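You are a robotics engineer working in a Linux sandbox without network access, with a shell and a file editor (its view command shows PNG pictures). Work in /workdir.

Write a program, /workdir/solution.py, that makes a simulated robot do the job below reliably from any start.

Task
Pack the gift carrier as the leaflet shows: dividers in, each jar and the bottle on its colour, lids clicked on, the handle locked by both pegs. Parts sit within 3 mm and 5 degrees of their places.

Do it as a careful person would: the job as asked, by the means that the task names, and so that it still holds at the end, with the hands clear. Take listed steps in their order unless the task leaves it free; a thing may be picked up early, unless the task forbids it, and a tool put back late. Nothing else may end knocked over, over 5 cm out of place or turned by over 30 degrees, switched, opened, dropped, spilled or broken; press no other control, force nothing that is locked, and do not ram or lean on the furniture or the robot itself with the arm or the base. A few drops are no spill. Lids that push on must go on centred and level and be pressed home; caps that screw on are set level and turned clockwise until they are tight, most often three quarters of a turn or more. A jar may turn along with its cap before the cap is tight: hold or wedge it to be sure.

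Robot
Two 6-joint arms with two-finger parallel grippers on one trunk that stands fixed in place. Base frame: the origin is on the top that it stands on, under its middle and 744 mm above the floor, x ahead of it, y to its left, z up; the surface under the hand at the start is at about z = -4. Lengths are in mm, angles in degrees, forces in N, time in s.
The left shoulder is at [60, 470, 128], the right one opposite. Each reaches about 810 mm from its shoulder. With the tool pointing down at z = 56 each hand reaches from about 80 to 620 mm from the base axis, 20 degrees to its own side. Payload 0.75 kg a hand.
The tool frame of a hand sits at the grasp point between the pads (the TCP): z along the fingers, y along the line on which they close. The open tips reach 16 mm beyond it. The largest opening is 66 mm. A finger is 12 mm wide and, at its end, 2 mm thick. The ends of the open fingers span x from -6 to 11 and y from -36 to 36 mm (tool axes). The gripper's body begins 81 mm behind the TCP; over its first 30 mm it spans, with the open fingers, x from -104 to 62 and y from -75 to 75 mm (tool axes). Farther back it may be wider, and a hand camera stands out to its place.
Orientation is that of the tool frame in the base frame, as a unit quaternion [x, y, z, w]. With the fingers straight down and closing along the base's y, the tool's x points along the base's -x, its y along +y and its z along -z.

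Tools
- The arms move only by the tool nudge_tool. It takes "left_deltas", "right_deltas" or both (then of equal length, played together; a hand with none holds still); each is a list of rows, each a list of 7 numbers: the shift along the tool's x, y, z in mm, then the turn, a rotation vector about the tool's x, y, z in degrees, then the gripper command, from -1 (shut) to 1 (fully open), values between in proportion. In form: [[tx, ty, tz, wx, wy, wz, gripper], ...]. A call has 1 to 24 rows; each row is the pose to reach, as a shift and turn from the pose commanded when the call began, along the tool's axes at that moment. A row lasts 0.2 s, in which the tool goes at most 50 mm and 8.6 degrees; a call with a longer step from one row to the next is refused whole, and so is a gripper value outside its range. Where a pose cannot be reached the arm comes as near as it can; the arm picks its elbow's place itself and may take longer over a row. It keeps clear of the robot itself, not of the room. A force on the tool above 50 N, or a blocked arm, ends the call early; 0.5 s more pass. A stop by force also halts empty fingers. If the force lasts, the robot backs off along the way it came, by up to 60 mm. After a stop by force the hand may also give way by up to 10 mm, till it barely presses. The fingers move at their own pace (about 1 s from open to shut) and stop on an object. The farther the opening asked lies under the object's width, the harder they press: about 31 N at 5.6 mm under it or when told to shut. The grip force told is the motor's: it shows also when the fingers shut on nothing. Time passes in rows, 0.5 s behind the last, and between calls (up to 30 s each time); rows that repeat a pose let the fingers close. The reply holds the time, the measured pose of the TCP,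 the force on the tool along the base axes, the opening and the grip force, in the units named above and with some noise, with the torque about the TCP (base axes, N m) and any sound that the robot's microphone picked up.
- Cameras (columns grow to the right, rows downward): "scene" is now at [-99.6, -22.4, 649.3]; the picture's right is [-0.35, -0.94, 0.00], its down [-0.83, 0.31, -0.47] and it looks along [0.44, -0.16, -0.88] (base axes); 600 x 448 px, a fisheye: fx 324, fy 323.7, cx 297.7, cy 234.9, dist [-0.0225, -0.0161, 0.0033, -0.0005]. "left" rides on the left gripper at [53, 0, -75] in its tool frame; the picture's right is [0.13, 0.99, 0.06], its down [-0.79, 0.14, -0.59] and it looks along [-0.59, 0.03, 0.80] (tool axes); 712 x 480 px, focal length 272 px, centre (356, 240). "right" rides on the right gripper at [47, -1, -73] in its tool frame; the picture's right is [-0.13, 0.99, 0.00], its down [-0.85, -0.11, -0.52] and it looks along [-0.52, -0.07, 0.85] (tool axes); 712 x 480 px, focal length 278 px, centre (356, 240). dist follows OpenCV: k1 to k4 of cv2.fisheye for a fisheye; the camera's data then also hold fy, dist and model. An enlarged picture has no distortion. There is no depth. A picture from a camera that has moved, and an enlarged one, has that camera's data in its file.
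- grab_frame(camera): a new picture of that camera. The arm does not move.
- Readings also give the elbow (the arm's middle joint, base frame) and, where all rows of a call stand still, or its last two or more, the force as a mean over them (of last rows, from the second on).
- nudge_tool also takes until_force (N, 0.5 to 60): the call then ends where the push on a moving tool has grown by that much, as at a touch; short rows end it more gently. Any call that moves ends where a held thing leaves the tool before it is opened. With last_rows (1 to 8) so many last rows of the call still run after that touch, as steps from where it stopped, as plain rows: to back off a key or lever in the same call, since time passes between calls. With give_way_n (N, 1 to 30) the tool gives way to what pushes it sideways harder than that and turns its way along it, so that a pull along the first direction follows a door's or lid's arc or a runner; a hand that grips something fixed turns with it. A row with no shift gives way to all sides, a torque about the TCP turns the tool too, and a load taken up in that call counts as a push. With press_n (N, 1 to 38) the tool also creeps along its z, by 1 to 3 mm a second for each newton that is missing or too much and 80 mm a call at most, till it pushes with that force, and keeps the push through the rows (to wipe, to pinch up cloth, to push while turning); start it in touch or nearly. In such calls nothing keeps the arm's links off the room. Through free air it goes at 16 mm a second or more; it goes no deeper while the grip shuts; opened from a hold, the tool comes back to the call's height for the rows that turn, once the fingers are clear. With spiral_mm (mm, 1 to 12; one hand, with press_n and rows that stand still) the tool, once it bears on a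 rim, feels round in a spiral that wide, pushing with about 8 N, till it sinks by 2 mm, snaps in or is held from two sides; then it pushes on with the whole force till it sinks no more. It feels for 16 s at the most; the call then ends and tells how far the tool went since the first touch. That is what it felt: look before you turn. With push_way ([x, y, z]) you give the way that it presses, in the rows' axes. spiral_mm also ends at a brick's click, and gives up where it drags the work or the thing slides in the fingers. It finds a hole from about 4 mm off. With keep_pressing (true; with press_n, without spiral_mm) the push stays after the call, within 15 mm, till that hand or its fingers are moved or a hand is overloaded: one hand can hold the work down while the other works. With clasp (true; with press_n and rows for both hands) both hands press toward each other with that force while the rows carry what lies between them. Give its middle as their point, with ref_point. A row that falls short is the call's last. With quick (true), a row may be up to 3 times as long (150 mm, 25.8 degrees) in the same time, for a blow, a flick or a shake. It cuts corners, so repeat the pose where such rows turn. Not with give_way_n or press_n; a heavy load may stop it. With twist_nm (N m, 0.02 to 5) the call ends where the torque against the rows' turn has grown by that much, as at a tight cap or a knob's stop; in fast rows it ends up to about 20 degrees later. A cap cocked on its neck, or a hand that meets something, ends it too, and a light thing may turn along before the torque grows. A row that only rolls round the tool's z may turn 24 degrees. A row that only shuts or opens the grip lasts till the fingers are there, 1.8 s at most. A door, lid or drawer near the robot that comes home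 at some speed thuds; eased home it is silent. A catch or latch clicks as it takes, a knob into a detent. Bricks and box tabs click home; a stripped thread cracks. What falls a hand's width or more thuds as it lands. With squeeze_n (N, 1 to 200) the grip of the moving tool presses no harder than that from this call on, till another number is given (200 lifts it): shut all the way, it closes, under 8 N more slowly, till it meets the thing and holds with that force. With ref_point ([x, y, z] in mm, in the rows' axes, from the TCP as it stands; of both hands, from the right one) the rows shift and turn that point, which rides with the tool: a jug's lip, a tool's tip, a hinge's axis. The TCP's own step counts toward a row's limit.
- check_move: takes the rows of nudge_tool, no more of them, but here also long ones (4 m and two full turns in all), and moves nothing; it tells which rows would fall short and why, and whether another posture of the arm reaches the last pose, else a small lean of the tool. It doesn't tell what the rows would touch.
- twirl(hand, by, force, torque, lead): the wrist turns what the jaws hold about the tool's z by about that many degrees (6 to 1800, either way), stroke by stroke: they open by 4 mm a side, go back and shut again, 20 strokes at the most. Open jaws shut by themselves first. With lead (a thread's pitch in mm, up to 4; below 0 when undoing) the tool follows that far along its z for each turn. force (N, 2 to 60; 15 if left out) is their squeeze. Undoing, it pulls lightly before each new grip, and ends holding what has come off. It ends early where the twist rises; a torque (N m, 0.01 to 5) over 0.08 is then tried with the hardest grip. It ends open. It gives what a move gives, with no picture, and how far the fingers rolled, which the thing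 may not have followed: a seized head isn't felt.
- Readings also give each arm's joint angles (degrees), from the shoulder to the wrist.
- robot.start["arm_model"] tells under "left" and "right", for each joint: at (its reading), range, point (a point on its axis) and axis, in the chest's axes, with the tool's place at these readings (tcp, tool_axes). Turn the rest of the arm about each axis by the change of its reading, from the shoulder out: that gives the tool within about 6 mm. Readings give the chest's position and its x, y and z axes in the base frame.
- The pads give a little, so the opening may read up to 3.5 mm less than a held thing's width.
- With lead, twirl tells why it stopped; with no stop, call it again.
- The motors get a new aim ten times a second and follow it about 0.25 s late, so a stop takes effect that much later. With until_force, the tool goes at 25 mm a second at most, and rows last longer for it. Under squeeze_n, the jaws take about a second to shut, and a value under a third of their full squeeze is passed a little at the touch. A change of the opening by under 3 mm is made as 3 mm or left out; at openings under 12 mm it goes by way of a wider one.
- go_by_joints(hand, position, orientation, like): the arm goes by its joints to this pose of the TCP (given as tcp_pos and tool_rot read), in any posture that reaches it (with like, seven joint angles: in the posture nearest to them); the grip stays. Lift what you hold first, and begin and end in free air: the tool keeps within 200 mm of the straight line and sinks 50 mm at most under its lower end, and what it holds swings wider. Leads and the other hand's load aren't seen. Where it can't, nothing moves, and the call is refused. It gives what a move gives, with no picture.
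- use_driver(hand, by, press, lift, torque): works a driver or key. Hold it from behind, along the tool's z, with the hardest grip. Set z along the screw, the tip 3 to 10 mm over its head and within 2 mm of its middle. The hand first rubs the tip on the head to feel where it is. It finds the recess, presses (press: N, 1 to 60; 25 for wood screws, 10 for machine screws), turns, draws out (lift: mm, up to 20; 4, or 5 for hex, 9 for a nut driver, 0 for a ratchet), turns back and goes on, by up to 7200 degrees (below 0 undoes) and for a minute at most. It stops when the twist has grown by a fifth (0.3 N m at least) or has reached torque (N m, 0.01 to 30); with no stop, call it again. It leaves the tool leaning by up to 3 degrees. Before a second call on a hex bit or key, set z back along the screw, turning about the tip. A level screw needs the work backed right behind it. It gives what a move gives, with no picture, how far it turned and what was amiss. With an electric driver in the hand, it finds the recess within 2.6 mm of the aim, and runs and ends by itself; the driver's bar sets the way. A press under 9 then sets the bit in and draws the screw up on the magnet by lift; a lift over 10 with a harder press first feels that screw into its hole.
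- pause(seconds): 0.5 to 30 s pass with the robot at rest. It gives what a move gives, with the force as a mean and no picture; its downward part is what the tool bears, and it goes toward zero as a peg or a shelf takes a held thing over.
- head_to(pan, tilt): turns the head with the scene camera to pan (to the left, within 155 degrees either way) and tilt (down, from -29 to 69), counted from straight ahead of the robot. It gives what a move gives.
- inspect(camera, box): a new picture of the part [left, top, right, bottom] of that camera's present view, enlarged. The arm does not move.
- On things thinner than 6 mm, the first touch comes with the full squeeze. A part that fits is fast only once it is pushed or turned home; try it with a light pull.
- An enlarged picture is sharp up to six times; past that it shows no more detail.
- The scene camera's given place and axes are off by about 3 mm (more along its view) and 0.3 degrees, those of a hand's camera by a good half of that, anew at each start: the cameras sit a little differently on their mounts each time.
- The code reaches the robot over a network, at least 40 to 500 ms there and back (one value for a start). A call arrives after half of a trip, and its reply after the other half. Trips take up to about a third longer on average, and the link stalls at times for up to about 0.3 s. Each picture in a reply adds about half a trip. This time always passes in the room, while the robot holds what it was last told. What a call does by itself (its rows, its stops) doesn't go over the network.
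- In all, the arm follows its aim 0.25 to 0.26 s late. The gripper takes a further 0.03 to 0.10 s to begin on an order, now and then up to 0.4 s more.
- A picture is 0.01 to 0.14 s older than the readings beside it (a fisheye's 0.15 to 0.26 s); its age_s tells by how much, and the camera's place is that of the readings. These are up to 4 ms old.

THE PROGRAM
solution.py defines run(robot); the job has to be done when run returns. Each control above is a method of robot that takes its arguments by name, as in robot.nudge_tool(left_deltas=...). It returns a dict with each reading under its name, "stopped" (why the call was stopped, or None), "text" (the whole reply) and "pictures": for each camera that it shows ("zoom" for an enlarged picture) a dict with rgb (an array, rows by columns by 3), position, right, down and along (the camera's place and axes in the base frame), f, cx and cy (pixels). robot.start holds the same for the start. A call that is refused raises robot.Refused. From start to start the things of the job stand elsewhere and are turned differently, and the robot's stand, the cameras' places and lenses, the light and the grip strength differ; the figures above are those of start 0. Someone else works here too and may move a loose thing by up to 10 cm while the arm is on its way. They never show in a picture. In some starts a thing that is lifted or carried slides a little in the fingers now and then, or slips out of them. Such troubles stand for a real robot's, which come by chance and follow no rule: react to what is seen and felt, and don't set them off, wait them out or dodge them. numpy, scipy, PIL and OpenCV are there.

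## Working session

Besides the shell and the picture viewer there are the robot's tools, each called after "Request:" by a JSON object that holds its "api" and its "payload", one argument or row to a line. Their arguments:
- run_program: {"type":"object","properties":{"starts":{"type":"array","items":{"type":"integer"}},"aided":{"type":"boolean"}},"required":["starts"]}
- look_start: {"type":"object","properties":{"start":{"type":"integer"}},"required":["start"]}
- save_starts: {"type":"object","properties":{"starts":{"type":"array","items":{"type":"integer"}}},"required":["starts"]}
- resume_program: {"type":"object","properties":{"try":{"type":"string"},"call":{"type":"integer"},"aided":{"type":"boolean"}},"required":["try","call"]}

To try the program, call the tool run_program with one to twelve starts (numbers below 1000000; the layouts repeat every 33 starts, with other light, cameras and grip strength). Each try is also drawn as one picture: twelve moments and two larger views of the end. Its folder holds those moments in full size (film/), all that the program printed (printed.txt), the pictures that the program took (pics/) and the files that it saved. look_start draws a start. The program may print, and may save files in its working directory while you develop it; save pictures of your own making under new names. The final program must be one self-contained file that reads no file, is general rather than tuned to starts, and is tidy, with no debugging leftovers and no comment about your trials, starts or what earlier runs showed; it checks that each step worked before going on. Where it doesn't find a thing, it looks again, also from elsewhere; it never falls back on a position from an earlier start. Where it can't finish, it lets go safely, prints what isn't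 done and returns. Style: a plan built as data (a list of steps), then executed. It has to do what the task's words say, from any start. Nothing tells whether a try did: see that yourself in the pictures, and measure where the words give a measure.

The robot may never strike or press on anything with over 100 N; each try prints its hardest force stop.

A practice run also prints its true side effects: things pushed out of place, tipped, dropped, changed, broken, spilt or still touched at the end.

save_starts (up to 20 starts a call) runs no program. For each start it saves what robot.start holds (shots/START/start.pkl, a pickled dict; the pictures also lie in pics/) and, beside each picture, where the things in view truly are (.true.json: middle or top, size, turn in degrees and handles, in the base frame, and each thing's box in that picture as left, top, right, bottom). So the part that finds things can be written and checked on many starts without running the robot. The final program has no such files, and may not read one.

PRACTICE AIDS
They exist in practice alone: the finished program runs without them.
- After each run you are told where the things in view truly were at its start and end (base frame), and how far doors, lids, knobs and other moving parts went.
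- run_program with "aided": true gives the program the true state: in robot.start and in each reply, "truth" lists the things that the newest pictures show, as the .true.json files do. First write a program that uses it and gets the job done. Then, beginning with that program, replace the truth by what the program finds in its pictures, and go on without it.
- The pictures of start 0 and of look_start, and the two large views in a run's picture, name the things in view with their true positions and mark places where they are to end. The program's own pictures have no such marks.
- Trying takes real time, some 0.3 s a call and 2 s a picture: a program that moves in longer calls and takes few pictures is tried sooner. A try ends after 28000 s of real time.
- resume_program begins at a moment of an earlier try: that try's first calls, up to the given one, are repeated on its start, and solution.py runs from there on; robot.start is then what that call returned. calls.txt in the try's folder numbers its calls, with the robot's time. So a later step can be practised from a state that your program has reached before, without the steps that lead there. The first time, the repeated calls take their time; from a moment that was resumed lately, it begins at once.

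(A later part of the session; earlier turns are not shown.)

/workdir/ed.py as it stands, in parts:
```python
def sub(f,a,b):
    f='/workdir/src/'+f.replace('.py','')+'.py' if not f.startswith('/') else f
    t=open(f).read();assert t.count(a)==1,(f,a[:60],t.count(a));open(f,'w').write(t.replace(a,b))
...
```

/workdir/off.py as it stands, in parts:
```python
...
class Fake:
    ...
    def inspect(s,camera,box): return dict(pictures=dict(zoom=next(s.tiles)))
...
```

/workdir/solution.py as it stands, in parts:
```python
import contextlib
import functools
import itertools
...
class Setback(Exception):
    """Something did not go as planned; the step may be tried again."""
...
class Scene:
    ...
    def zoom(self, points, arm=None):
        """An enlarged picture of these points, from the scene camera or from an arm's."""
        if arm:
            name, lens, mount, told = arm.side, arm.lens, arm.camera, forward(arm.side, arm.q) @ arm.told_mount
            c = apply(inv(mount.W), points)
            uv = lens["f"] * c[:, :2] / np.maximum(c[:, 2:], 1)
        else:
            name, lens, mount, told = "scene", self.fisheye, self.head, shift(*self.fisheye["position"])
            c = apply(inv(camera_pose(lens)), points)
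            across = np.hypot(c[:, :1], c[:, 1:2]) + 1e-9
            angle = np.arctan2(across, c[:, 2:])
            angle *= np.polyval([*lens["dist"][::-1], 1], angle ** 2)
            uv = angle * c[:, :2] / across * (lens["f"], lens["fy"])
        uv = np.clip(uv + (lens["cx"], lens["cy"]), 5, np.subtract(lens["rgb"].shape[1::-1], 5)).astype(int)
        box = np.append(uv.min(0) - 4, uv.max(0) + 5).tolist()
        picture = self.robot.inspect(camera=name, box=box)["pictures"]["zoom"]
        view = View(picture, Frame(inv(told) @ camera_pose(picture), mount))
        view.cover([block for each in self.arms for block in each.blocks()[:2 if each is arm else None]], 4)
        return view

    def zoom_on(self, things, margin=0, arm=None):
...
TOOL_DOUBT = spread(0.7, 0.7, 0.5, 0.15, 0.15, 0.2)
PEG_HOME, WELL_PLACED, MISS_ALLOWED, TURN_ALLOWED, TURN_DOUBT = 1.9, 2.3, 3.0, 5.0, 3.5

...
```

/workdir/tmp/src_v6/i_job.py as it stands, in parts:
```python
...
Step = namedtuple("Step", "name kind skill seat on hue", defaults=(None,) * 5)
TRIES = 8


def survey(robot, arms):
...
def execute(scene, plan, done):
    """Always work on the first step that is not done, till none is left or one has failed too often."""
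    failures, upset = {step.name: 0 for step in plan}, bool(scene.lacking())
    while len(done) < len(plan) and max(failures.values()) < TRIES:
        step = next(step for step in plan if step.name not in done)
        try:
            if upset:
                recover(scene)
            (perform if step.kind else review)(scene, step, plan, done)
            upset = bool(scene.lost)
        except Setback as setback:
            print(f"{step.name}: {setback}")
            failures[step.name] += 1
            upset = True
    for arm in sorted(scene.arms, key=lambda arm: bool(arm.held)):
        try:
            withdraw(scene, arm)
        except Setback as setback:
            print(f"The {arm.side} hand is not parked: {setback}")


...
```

```bash
cd /workdir && cat src/c_fit.py src/c_sweep.py src/d_kin.py; cat ed.py lint.py
```

```text
# ---------------------------------------------------------------- fitting shapes to pictures

class Frame:
    """A pose relative to a parent frame, or to the world."""

    def __init__(self, T, parent=None):
        self.T, self.parent = T, parent

    @property
    def W(self):
        return self.T if self.parent is None else self.parent.W @ self.T

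    def chain(self):
        return [self] + (self.parent.chain() if self.parent else [])

    def attach(self, parent):
        W = self.W
        self.T, self.parent = (inv(parent.W) @ W if parent else W), parent


class Thing(Frame):
    """A shape at a pose. One that has fallen need not rest flat on the table."""

    def __init__(self, kind, shape, T, parent=None):
        super().__init__(T, parent)
        self.kind, self.shape = kind, shape
        self.hue, self.seat, self.fallen, self.doubts, self.sought = 0.0, None, False, 0, 0


def camera_pose(picture):
    return rigid(pose(np.transpose([picture["right"], picture["down"], picture["along"]]), picture["position"]))


class View:
    """A picture without distortion, the frame of its camera, and a mask of what the robot hides."""

    def __init__(self, picture, frame):
        self.rgb = np.ascontiguousarray(picture["rgb"])
        self.soft = cv2.GaussianBlur(self.rgb.astype(np.float32), (0, 0), 0.7)
        self.f, self.centre = picture["f"], np.array([picture["cx"], picture["cy"]]) - 0.5
        self.size = np.array(self.rgb.shape[1::-1])
        self.frame = frame
        self.mask = np.zeros(self.rgb.shape[:2], np.uint8)

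    def project(self, points):
        c = apply(inv(self.frame.W), points)
        return self.centre + self.f * c[..., :2] / np.maximum(c[..., 2:], 1e-3)

    def cover(self, blocks, margin):
        """Mask what these convex blocks hide, and a margin of pixels round it."""
        for block in blocks:
            ahead = block[apply(inv(self.frame.W), block)[:, 2] > 3]
            if len(ahead) > 2:
                hull = cv2.convexHull(np.clip(self.project(ahead), -2e4, 2e4).astype(np.int32))
                cv2.fillConvexPoly(self.mask, hull, 1)
        self.mask = cv2.dilate(self.mask, cv2.getStructuringElement(cv2.MORPH_ELLIPSE, (2 * margin + 1,) * 2))

    def shows(self, uv, border=3):
        inside = ((uv > border) & (uv < self.size - 1 - border)).all(-1)
        u, v = np.moveaxis(np.clip(uv + 0.5, 0, self.size - 1).astype(int), -1, 0)
        return inside & (self.mask[v, u] == 0)

    def sample(self, uv):
        uv = np.asarray(uv, np.float32)
        grid = uv.reshape(len(uv), -1, 2)
        values = cv2.remap(self.soft, grid, None, cv2.INTER_LINEAR, borderMode=cv2.BORDER_REPLICATE)
        return values.reshape(*uv.shape[:-1], 3)


def visible_edges(view, thing, others):
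    """World points, tangents and polarities of the edges of a thing that a view shows."""
    eye, W = view.frame.W[:3, 3], thing.W
    local_eye = apply(inv(W), eye)
    points, tangents, polarity = thing.shape.edges(local_eye)
    world, tangents = apply(W, points), tangents @ W[:3, :3].T
    across = norm(np.cross(tangents, unit(world - eye)), axis=1) > 0.25
    keep = np.flatnonzero(view.shows(view.project(world)) & across)
    keep = keep[~thing.shape.hides(local_eye, points[keep], -0.25)]
    for other in others:
        if other is not thing and len(keep):
            back = inv(other.W)
            grow = -0.25 if thing.chain()[-1] is other.chain()[-1] else 1.0
            keep = keep[~other.shape.hides(apply(back, eye), apply(back, world[keep]), grow)]
    return world[keep], tangents[keep], polarity[keep]


def in_sight(view, points, things):
    """Which of the points a view shows, with these things in the way."""
    seen = view.shows(view.project(points))
    for thing in things:
        back = inv(thing.W)
        seen &= ~thing.shape.hides(apply(back, view.frame.W[:3, 3]), apply(back, points), -0.25)
    return seen


def colour_at(views, thing, points, others=()):
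    """The usual colour, as logarithms, at those points of a thing that are in sight."""
    world = apply(thing.W, points)
    colours = np.vstack([view.sample(view.project(world))[in_sight(view, world, {thing, *others})] for view in views])
    return np.log(np.median(colours, axis=0) + 12) if len(colours) > 2 else None


class Probes:
    """Short search lines across the edges that things should have in a view."""

    def __init__(self, view, things, others, frames):
        found = [visible_edges(view, thing, others) for thing in things]
        self.view = view
        self.owner = np.concatenate([np.full(len(f[0]), i) for i, f in enumerate(found)])
        points, tangents, self.polarity = (np.concatenate(part) for part in zip(*found))
        self.uv = view.project(points)
        self.along = unit(view.project(points + 0.1 * tangents) - self.uv)
        self.normal = np.stack([self.along[:, 1], -self.along[:, 0]], 1)
        camera = view.frame.W
        c = apply(inv(camera), points)
        slope = np.column_stack([self.normal, -(self.normal * c[:, :2]).sum(1) / c[:, 2]])
        slope = (slope * (view.f / c[:, 2:])) @ camera[:3, :3].T
        self.per_mm = norm(slope, axis=1)
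        self.J = np.zeros((len(points), 6 * len(frames)))
        for k, frame in enumerate(frames):
            sign = np.array([frame in thing.chain() for thing in things], float) - (frame in view.frame.chain())
            W = frame.W
            turn = np.cross(points - W[:3, 3], slope) * RAD
            self.J[:, 6 * k:6 * k + 6] = sign[self.owner, None] * np.hstack([slope @ W[:3, :3], turn @ W[:3, :3]])

    def scan(self, reach):
        """Strength (0 to 1) and exact offset of the edges on each line, within reach pixels."""
        steps = np.arange(-reach - 2, reach + 3)
        if not len(self.uv):
            return np.zeros((2, 0, 2 * reach + 1))
        line = self.uv[:, None] + steps[:, None] * self.normal[:, None]
        colour = sum(self.view.sample(line + t * self.along[:, None]) for t in (-1.5, 0, 1.5)) / 3
        change = colour[:, 2:] - colour[:, :-2]
        level = (colour[:, 2:] + colour[:, :-2]) / 2 + 20
        size = norm(change, axis=2)
        relative = change / level
        light = relative.mean(2)
        contrast = np.sqrt(light ** 2 + 4 * relative.var(2))[:, 1:-1]
        before, here, after = size[:, :-2], size[:, 1:-1], size[:, 2:]
        peak = (here > before) & (here >= after) & self.view.shows(line[:, 2:-2], 2)
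        offset = steps[2:-2] + np.clip(0.5 * (after - before) / (2 * here - before - after + 1e-6), -0.5, 0.5)
        strength = peak * contrast ** 2 / (contrast ** 2 + 0.12 ** 2)
        strength *= np.where(light[:, 1:-1] * self.polarity[:, None] < 0, 0.3, 1.0)
        return strength, offset


def search(J, strength, prior, rng):
    """The change of pose, out of the prior's range, that brings most probes onto edges."""
    reach = strength.shape[1] // 2
    rows = np.arange(len(J))[:, None]
    root = np.linalg.cholesky(prior)
    A = J @ root
    gain, axes = np.linalg.eigh(A.T @ A / len(A))
    gain = np.sqrt(np.maximum(gain, 1e-9))
    blur = max(1.0, gain.max() / 3)
    pool, width = np.zeros((len(prior), 1)), 1.3 * np.ones_like(gain)
    while True:
        kernel = -0.5 * (np.arange(-int(3 * blur), int(3 * blur) + 1) / blur) ** 2
        soft = np.exp(ndimage.grey_dilation(np.log(strength + 1e-4), structure=kernel[None]))
        soft[:, [0, -1]] = 0
        parents = pool[:, rng.integers(pool.shape[1], size=700)]
        pool = np.hstack([pool, parents + axes @ (width[:, None] * rng.normal(size=parents.shape))])
        at = np.clip(A @ pool + reach + 0.5, 0, 2 * reach).astype(int)
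        score = soft[rows, at].mean(0) - 0.003 * (pool ** 2).sum(0)
        pool = pool[:, np.argsort(-score)[:20]]
        if blur <= 0.9:
            return root @ pool[:, 0]
        width = np.minimum(0.9 * blur / gain, 0.8)
        blur = max(0.9, 0.6 * blur)


def fit(views, things, priors, others=(), coarse=True):
    """Move the frames in priors (frame: covariance along its own axes) till the things' edges
    lie on the edges in the views. Gives the new covariances, and for each thing the share of
    its probes that found an edge and their number."""
    frames, rng = list(priors), np.random.default_rng(0)
    start = [frame.T.copy() for frame in frames]
    prior = block_diag(*priors.values())
    pull = inv(prior)
    others = list(dict.fromkeys([*things, *others]))

    def move(x):
        for k, frame in enumerate(frames):
            frame.T = frame.T @ twist(x[6 * k:6 * k + 6])

    for stage in ["search"] * coarse + [(2.0, 1.4, 1.0), (1.0, 0.8, 0.7, 0.7)]:
        probes = [Probes(view, things, others, frames) for view in views]
        J = np.vstack([p.J for p in probes])
        if len(J) < 6:
            return dict(priors), {thing: (0.0, 0) for thing in things}
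        if stage == "search":
            reach = int(np.clip(3 * np.sqrt(np.percentile(((J @ prior) * J).sum(1), 90)) + 3, 6, 70))
            strength = np.vstack([p.scan(reach)[0] for p in probes])
            some = rng.permutation(len(J))[:400]
            move(search(J[some], strength[some], prior, rng))
            continue
        strength, offset = (np.vstack(part) for part in zip(*(p.scan(7) for p in probes)))
        slack = np.hypot(1.0, 0.2 * np.concatenate([p.per_mm for p in probes]))
        gone = np.concatenate([between(T, frame.T) for T, frame in zip(start, frames)])
        x = np.zeros(len(prior))
        for sigma in stage:
            for _ in range(2):
                miss = (offset - (J @ x)[:, None]) / (sigma * slack[:, None])
                like = strength * np.exp(-0.5 * miss ** 2)
                total = like.sum(1) + 1e-9
                trust = total / (total + 0.12)
                weight = trust / slack ** 2
                H = J.T @ (J * weight[:, None]) + pull
                x = np.linalg.solve(H, J.T @ (weight * (like * offset).sum(1) / total) - pull @ gone)
        move(x)
    owner = np.concatenate([p.owner for p in probes])
    counts = np.bincount(owner, minlength=len(things))
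    telling = np.sqrt(((J @ inv(J.T @ J + pull)) * J).sum(1)) + 1e-6
    shares = np.bincount(owner, telling * trust, len(things)) / (np.bincount(owner, telling, len(things)) + 1e-12)
    after = inv(H)
    return ({frame: after[6 * k:6 * k + 6, 6 * k:6 * k + 6] for k, frame in enumerate(frames)},
            {thing: (shares[i], counts[i]) for i, thing in enumerate(things)})


# ---------------------------------------------------------------- sweeping the table for a shape

TABLE = np.array([[-140.0, -620.0], [720.0, 620.0]])
WAYS = 12


def edges_in(rgb):
    """Strength and doubled angle of the edge at each pixel."""
    colour = cv2.GaussianBlur(np.log(rgb + 20), (0, 0), 0.7)
    colour = 2 * colour - colour.mean(2, keepdims=True)
    gx, gy = (cv2.Sobel(colour, -1, *order) / 4 for order in ((0, 1), (1, 0)))
    power = (gx ** 2 + gy ** 2).mean(2)
    return np.array([power / (power + 0.13 ** 2), np.arctan2(2 * (gx * gy).sum(2), (gx ** 2 - gy ** 2).sum(2))])


def by_direction(edges, reach):
    """For each direction: where an edge that runs that way, rather than across it, is within reach pixels."""
    strength, angle = edges
    near = cv2.getStructuringElement(cv2.MORPH_ELLIPSE, (2 * reach + 1,) * 2)
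    maps = np.array([cv2.dilate(strength * np.maximum(-np.cos(angle - 2 * np.pi * k / WAYS), 0) ** 3, near)
                     for k in range(WAYS)])
    maps[:, [0, -1]] = maps[:, :, [0, -1]] = 0
    return maps - 0.6 * np.roll(maps, WAYS // 2, axis=0)


def direction(steps):
    return np.round(np.arctan2(steps[..., 1], steps[..., 0]) * WAYS / np.pi).astype(int) % WAYS


def distinct(ranked, count):
    """The first of these scores and poses, leaving out poses that are much like an earlier one."""
    best = []
    for score, T in ranked:
        if all(norm(T[:3, 3] - B[:3, 3]) > 8 or norm(T[:3, :3] - B[:3, :3]) > 0.5 for _, B in best):
            best.append((score, T))
            if len(best) == count:
                break
    return best


class Chart:
    """The edges in pictures taken from one place, by their direction, as they fall on the table."""

    def __init__(self, views, level):
        self.views, self.level, self.eye = views, level, views[0].frame.W[:3, 3]
        x, y = np.meshgrid(*(np.arange(*span) for span in TABLE.T), indexing="ij")
        ground = np.stack([x, y, np.full(x.shape, level)], -1)
        edges = np.zeros((2, *x.shape), np.float32)
        for view in views:
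            uv = view.project(ground)
            seen = cv2.erode(view.shows(uv).astype(np.uint8), np.ones((5, 5))) > 0
            edges[:, seen] = edges_in(view.sample(uv))[:, seen]
        self.maps = by_direction(edges, 2)

    def cast(self, points):
        """Where points appear on the chart, and how much they are enlarged there."""
        larger = (self.eye[2] - self.level) / np.maximum(self.eye[2] - points[:, 2:], 20)
        return self.eye[:2] + (points[:, :2] - self.eye[:2]) * larger - TABLE[0], larger

    def erase(self, thing):
        """Take the edges of a known thing off the chart."""
        mask = np.zeros(self.maps.shape[1:], np.uint8)
        for block in thing.shape.blocks():
            at = self.cast(apply(thing.W, block))[0][:, ::-1].round().astype(np.int32)
            cv2.fillConvexPoly(mask, cv2.convexHull(at), 1)
        self.maps[:, cv2.dilate(mask, np.ones((7, 7))) > 0] = 0.25

    def sweep(self, shape, rests, count, cell=160, step=3):
        """The likeliest poses of a shape that lies on the table in one of the given ways."""
        found, moves = [], np.arange(-cell / 2, cell / 2, step)
        _, rows, columns = self.maps.shape
        busy = self.maps.max(0) > 0.5
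        middles = [TABLE[0] + (i, j) + cell / 2
                   for i in range(0, rows - cell, cell) for j in range(60, columns - cell, cell)
                   if busy[i:i + cell + 30, j - 20:j + cell + 20].sum() > 300]
        for middle, rest in itertools.product(middles, rests):
            T = shift(*middle, self.level) @ rest
            eye = apply(inv(T), self.eye)
            points, tangents, _ = shape.edges(eye)
            some = np.linspace(0, len(points) - 1, 110).astype(int)
            some = some[~shape.hides(eye, points[some], -0.25)]
            at, larger = self.cast(apply(T, points[some]))
            way = direction(self.cast(apply(T, points[some] + tangents[some]))[0] - at)
            i = np.clip(at[:, :1] + larger * moves + 0.5, 0, rows - 1).astype(int) + rows * way[:, None]
            j = np.clip(at[:, 1:] + larger * moves + 0.5, 0, columns - 1).astype(int)
            score = self.maps.take(columns * i[:, :, None] + j[:, None]).mean(0)
            for a, b in np.argwhere((score >= cv2.dilate(score, np.ones((7, 7)))) & (score > 0.38)):
                found.append((score[a, b], moves[[a, b]], T))
        found.sort(key=lambda entry: -entry[0])
        return distinct(((score, shift(*move) @ T) for score, move, T in found), count)


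def turned(period, step, rest=np.eye(4)):
    return [pose(rz(a)) @ rest for a in np.arange(0, period, step)]


# ---------------------------------------------------------------- hunting for a shape in any attitude

def unexplained(view, things):
    """The edges in a view, at half its size, with those of known things weakened."""
    known = view.mask.copy()
    for thing in things:
        points, tangents, _ = visible_edges(view, thing, things)
        ends = np.stack([view.project(points + way * tangents) for way in (-4, 4)], 1)
        cv2.polylines(known, list(ends.round().astype(np.int32)), False, 1, 7)
    edges = edges_in(view.soft[::2, ::2].transpose(1, 0, 2))
    edges[0] *= 1 - 0.7 * known[::2, ::2].T
    return edges


def support(view, maps, outline, poses):
    """For each pose: how well the edges in a view match an outline (points, tangents and outward directions)."""
    points, tangents, outward = outline.astype(np.float32)
    C = (inv(view.frame.W) @ poses).astype(np.float32)
    c, along = (np.tensordot(C[:, :3, :3], vectors, (2, 1)).transpose(0, 2, 1) for vectors in (points, tangents))
    c = c + C[:, None, :3, 3]
    flat = c[..., :2] / np.maximum(c[..., 2:], 1)
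    u, v = (np.clip((view.f * flat[..., i] + view.centre[i] + 1) / 2, 0, maps.shape[i + 1] - 1).astype(int)
            for i in (0, 1))
    to_eye = -unit((C[:, :3, 3:] * C[:, :3, :3]).sum(1))
    facing = to_eye @ outward.T > -0.7 * np.sqrt(abs(1 - (to_eye @ tangents.T) ** 2))
    return (maps[direction(along[..., :2] - flat * along[..., 2:]), u, v] * facing).sum(1) / (facing.sum(1) + 1)


def twists(x):
    T = np.tile(np.eye(4), (len(x), 1, 1))
    T[:, :3, :3], T[:, :3, 3] = Rotation.from_rotvec(x[:, 3:] * RAD).as_matrix(), x[:, :3]
    return T


def hunt(views, things, shape, poses, rng):
    """Breed, from many guesses, the poses in which a shape best explains what the known things do not."""
    edges = [unexplained(view, things) for view in views]
    some = np.linspace(0, len(shape.points) - 1, 60).astype(int)
    points, around = shape.points[some], patch(*[(-1.5, 0, 1.5)] * 3)
    outward = unit(np.transpose([shape.distance(points + step) for step in around]) @ around)
    outline, middle = np.array([points, shape.tangents[some], outward]), shift(*points.mean(0))
    stride = np.append(np.ones(3), 1 / RAD / np.sqrt(points.var(0).sum() - points.var(0)))
    poses = poses[:, None]
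    for reach, keep in ((5, 1500), (4, 800), (4, 400), (3, 200), (2, 120), (2, 80), (1, 60), (1, 60)):
        scores = 0
        for view, each in zip(views, edges):
            maps = ndimage.gaussian_filter(by_direction(each, reach), (0, reach / 2, reach / 2))
            scores += np.concatenate([support(view, maps, outline, part)
                                      for part in np.array_split(poses.reshape(-1, 4, 4), len(poses) // 1000 + 30)])
        scores = scores.reshape(len(poses), -1) / len(views)
        best = np.argsort(-scores.max(1))[:keep]
        scores, parents = scores.max(1)[best], poses[best, scores.argmax(1)[best]]
        changes = rng.normal(size=(40, 6)) * stride * np.linspace(0, reach, 40)[:, None]
        poses = parents[:, None] @ (middle @ twists(changes) @ inv(middle))
    return distinct(zip(scores, parents), 12)


# ---------------------------------------------------------------- the arms' kinematics

SIDES = {"left": 1, "right": -1}
UPPER, CRANK, FORE, HAND = 300.0, 60.0, 300.0, 199.7


def shoulder(side):
    return np.array([60.0, 470.0 * SIDES[side], 128.0])


def linkage(side, q):
    """Tool pose, and a point on each joint's axis and its direction."""
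    waist = rz(q[0])
    upper = waist @ ry(q[1])
    fore = upper @ ry(q[2]) @ rz(q[3])
    hand = fore @ ry(q[4]) @ rz(q[5])
    base = shoulder(side)
    elbow = base + upper @ [CRANK, 0, UPPER]
    wrist = elbow + FORE * fore[:, 2]
    return (pose(hand, wrist + HAND * hand[:, 2]), np.array([base, base, elbow, wrist, wrist, wrist]),
            np.array([EZ, waist[:, 1], waist[:, 1], fore[:, 2], fore[:, 1], hand[:, 2]]))


def forward(side, q):
    return linkage(side, q)[0]


def inverse(side, T):
    """Joint angles, elbow up, for one tool pose or many."""
    w = T[..., :3, 3] - HAND * T[..., :3, 2] - shoulder(side)
    a, d, bend = np.hypot(CRANK, UPPER), norm(w, axis=-1), np.arctan2(CRANK, UPPER)
    q0 = np.arctan2(w[..., 1], w[..., 0])
    q1 = (np.arctan2(np.hypot(w[..., 0], w[..., 1]), w[..., 2]) - bend
          - np.arccos(np.clip((a * a + d * d - FORE ** 2) / (2 * a * d), -1, 1)))
    q2 = np.pi + bend - np.arccos(np.clip((a * a + FORE ** 2 - d * d) / (2 * a * FORE), -1, 1))
    y = np.stack([-np.sin(q0), np.cos(q0), 0 * q0], -1)
    z = np.stack([np.cos(q0) * np.sin(q1 + q2), np.sin(q0) * np.sin(q1 + q2), np.cos(q1 + q2)], -1)
    M = np.stack([np.cross(y, z), y, z], -2) @ T[..., :3, :3]
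    return np.stack([q0, q1, q2, np.arctan2(M[..., 1, 2], M[..., 0, 2]),
                     np.arccos(np.clip(M[..., 2, 2], -1, 1)), np.arctan2(M[..., 2, 1], -M[..., 2, 0])], -1) / RAD


def jacobian(side, q):
    """Shift and turn of the tool, along the base's axes, for one degree of each joint."""
    T, points, axes = linkage(side, q)
    return np.vstack([np.cross(axes, T[:3, 3] - points).T * RAD, axes.T])


def gravity(side, q):
    """Rough torque of the arm's own weight on each joint (N m)."""
    _, points, axes = linkage(side, q)
    torque = np.zeros(6)
    for weight, centre, joints in ((8, (points[1] + points[2]) / 2, 2), (7, (points[2] + points[3]) / 2, 3),
                                   (9, points[3] + 80 * axes[5], 6)):
        torque[:joints] += 1e-3 * weight * (np.cross(EZ, centre - points) * axes).sum(1)[:joints]
    return torque


def strain(side, q, spare=0.0):
    """A cost of postures: small where they are easy, infinite where a joint has less than spare to go,
    or where the left upper arm leans back too far toward the wall beside the table."""
    waist, upper, elbow, roll, pitch, last = np.moveaxis(q, -1, 0)
    to_wall = (side == "left") * np.sin(waist * RAD) * upper
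    possible = np.min([elbow - 23, 170 - elbow, 72 - abs(upper), 82 - abs(roll), pitch - 13, 124 - pitch,
                       170 - abs(last), 165 - abs(waist), 10 * (16.5 - to_wall)], axis=0) > spare
    cost = ((np.maximum(60 - elbow, 0) / 22) ** 2 + (np.maximum(35 - pitch, 0) / 15) ** 2
            + (roll / 60) ** 2 + (last / 150) ** 2)
    return np.where(possible, cost, np.inf)


def down(yaw=0.0, tilt=0.0):
    """The tool pointing down and, by tilt, toward the direction yaw."""
    return rz(yaw) @ ry(180 - tilt)


# The gripper along the tool's axes. A finger is given by sections: z, then its span in x and in y.
PAD = np.array([3.0, 0.0, 12.0])
FINGER = np.array([(16, -2.5, 8.5, 0, 2.5), (0, -8, 13, 0, 9), (-20, -15, 19, 1, 17.5),
                   (-40, -22, 30, 4, 30), (-52, -25, 32, 4, 35), (-66, -25, 32, 4, 35)])
BODY = np.array([((-22, -75, -101), (33, 75, -72)), ((20, -14, -98), (66, 14, -66)),
                 ((-116, -24, -140), (-38, 24, -92)), ((-40, -26, -225), (26, 26, -84))])
OUTLINE = np.vstack([patch(*np.linspace(*box, 3).T) for box in BODY] + [patch([0], (-36, 36), (16, -40))])


def finger_sections(gap, levels):
    x0, x1, y0, y1 = (np.interp(-np.array(levels), -FINGER[:, 0], column) for column in FINGER.T[1:])
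    ring = [(x, y + gap / 2, levels) for x in (x0, (x0 + x1) / 2, x1) for y in (y0, y1)]
    points = np.transpose(ring, (0, 2, 1)).reshape(-1, 3)
    return [points, points * (1, -1, 1)]


def hand_blocks(gap):
    """The corners of convex blocks that make up the gripper."""
    return finger_sections(gap, FINGER[:, 0]) + [patch(*box.T) for box in BODY]


def hand_shape():
    """Boxes round the gripper and the space between its fingers."""
    s = Shape()
    for block in [np.vstack(finger_sections(46, FINGER[i:i + 2, 0])) for i in range(len(FINGER) - 1)] + [*BODY]:
        s.box(*np.transpose([block.min(0), block.max(0)]).ravel())
    return s


def retreat(T):
    """The way up from a pose of the tool on which the open fingers slide off what is between them."""
    _, y, z = T[:3, :3].T
    return unit(EZ - y[2] * y - abs(y[2]) * z)


@functools.lru_cache(200)
def hand_points(gap):
    """Points on the gripper; those on its body lie a little outside it."""
    points = finger_sections(gap, np.array([16, 10, 3, -5, -14, -25, -38, -52, -66.0]))
    for low, high in BODY[:3] + [[-3], [3]]:
        xs, ys = (np.linspace(a, b, int((b - a) / 18) + 2) for a, b in zip(low[:2], high[:2]))
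        points += [patch(xs, ys, [high[2]]), patch(xs[[0, -1]], ys[::2], [low[2]])]
    return np.vstack(points + [patch((-45, 0, 45), (-35, 0, 35), (-135, -170, -205, -240))])


def sub(f,a,b):
    f='/workdir/src/'+f.replace('.py','')+'.py' if not f.startswith('/') else f
    t=open(f).read();assert t.count(a)==1,(f,a[:60],t.count(a));open(f,'w').write(t.replace(a,b))
def cut(f,a,b,new):
    """replace from marker a up to (not including) marker b (None: end of file)"""
    f='/workdir/src/'+f.replace('.py','')+'.py' if not f.startswith('/') else f
    t=open(f).read();assert t.count(a)==1,(f,a,t.count(a));i=t.index(a);j=len(t) if b is None else t.index(b,i+1)
    open(f,'w').write(t[:i]+new+t[j:])
import dis,builtins,glob,types,re
src=''.join(open(f).read() for f in sorted(glob.glob('/workdir/src/*.py')));code=compile(src,'s','exec');g={};exec(code,g)
def walk(c):
    for i in dis.get_instructions(c):
        if i.opname in('LOAD_GLOBAL',) and i.argval not in g and not hasattr(builtins,i.argval): print('undefined',i.argval,'in',c.co_name)
    for k in c.co_consts:
        if isinstance(k,types.CodeType): walk(k)
walk(code)
for n in set(re.findall(r'def (\w+)',src))|{k for k in g if k.isupper()}:
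    if len(re.findall(r'\b'+n+r'\b',src))<2 and n not in('run',): print('unused',n)
for o,cls in(('scene','Scene'),('arm','Arm')):
    for a in set(re.findall(r'\b'+o+r'\.(\w+)',src)):
        if not hasattr(g[cls],a) and 'self.'+a not in src: print('no attr',o,a)
for i,l in enumerate(src.split('\n')):
    if len(l)>120: print('long',i+1,len(l),l.strip()[:40])
```

```bash
cd /workdir && cat > e72.py <<'EOF'
from ed import *
sub('h_hands','1.9, 2.3, 3.0, 5.0, 3.5','1.9, 2.3, 3.0, 5.0, 5.0')
sub('a_geom','import contextlib\n','''"""Packs the gift carrier: dividers, jars and bottle, lids, handle and pegs.

The parts are found by fitting their edges to the pictures. make_plan lists the steps. execute fetches
and seats the part of each, measures how it sits, and after a setback looks anew and tries again."""
import contextlib
''')
sub('f_scene','''        picture = self.robot.inspect(camera=name, box=box)["pictures"]["zoom"]
''','''        try:
            picture = self.robot.inspect(camera=name, box=box)["pictures"]["zoom"]
        except self.robot.Refused as refusal:
            raise Setback(f"the {name} camera refused a picture: {refusal}") from refusal
''')
sub('i_job','''TRIES = 8
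''','''TRIES = 8
MISHAPS = (Setback, ValueError, IndexError, cv2.error)
''')
sub('i_job','''        except Setback as setback:
            print(f"{step.name}: {setback}")''','''        except MISHAPS as mishap:
            print(f"{step.name}: {mishap}")''')
sub('i_job','''        except Setback as setback:
            print(f"The {arm.side} hand is not parked: {setback}")''','''        except MISHAPS as mishap:
            print(f"The {arm.side} hand is not parked: {mishap}")''')
sub('i_job','''        except Setback as setback:
            print(f"survey: {setback}")''','''        except MISHAPS as mishap:
            print(f"survey: {mishap}")''')
EOF
grep -c MISHAPS src/i_job.py; grep -q MISHAPS src/i_job.py || python3 e72.py; ./py lint.py; python3 build.py final; head -12 solution.py; tail -22 solution.py
```

```text
0
2387 lines
"""Packs the gift carrier: dividers, jars and bottle, lids, handle and pegs.

The parts are found by fitting their edges to the pictures. make_plan lists the steps. execute fetches
and seats the part of each, measures how it sits, and after a setback looks anew and tries again."""
import contextlib
import functools
import itertools
from collections import namedtuple

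import cv2
import numpy as np
from scipy import ndimage
            withdraw(scene, arm)
        except MISHAPS as mishap:
            print(f"The {arm.side} hand is not parked: {mishap}")


def run(robot):
    arms = [Arm(robot, side) for side in SIDES]
    for _ in range(3):
        try:
            for arm in arms:
                arm.go_home_by_joints()
            scene, views = survey(robot, arms)
            break
        except MISHAPS as mishap:
            print(f"survey: {mishap}")
    else:
        print("Not done: the whole job, since the kit was not made out.")
        return
    plan, done = make_plan(scene, views), {}
    execute(scene, plan, done)
    left = [step.name for step in plan if step.name not in done]
    print("Not done: " + ", ".join(left) if left else "The carrier is packed and its handle is locked.")
```

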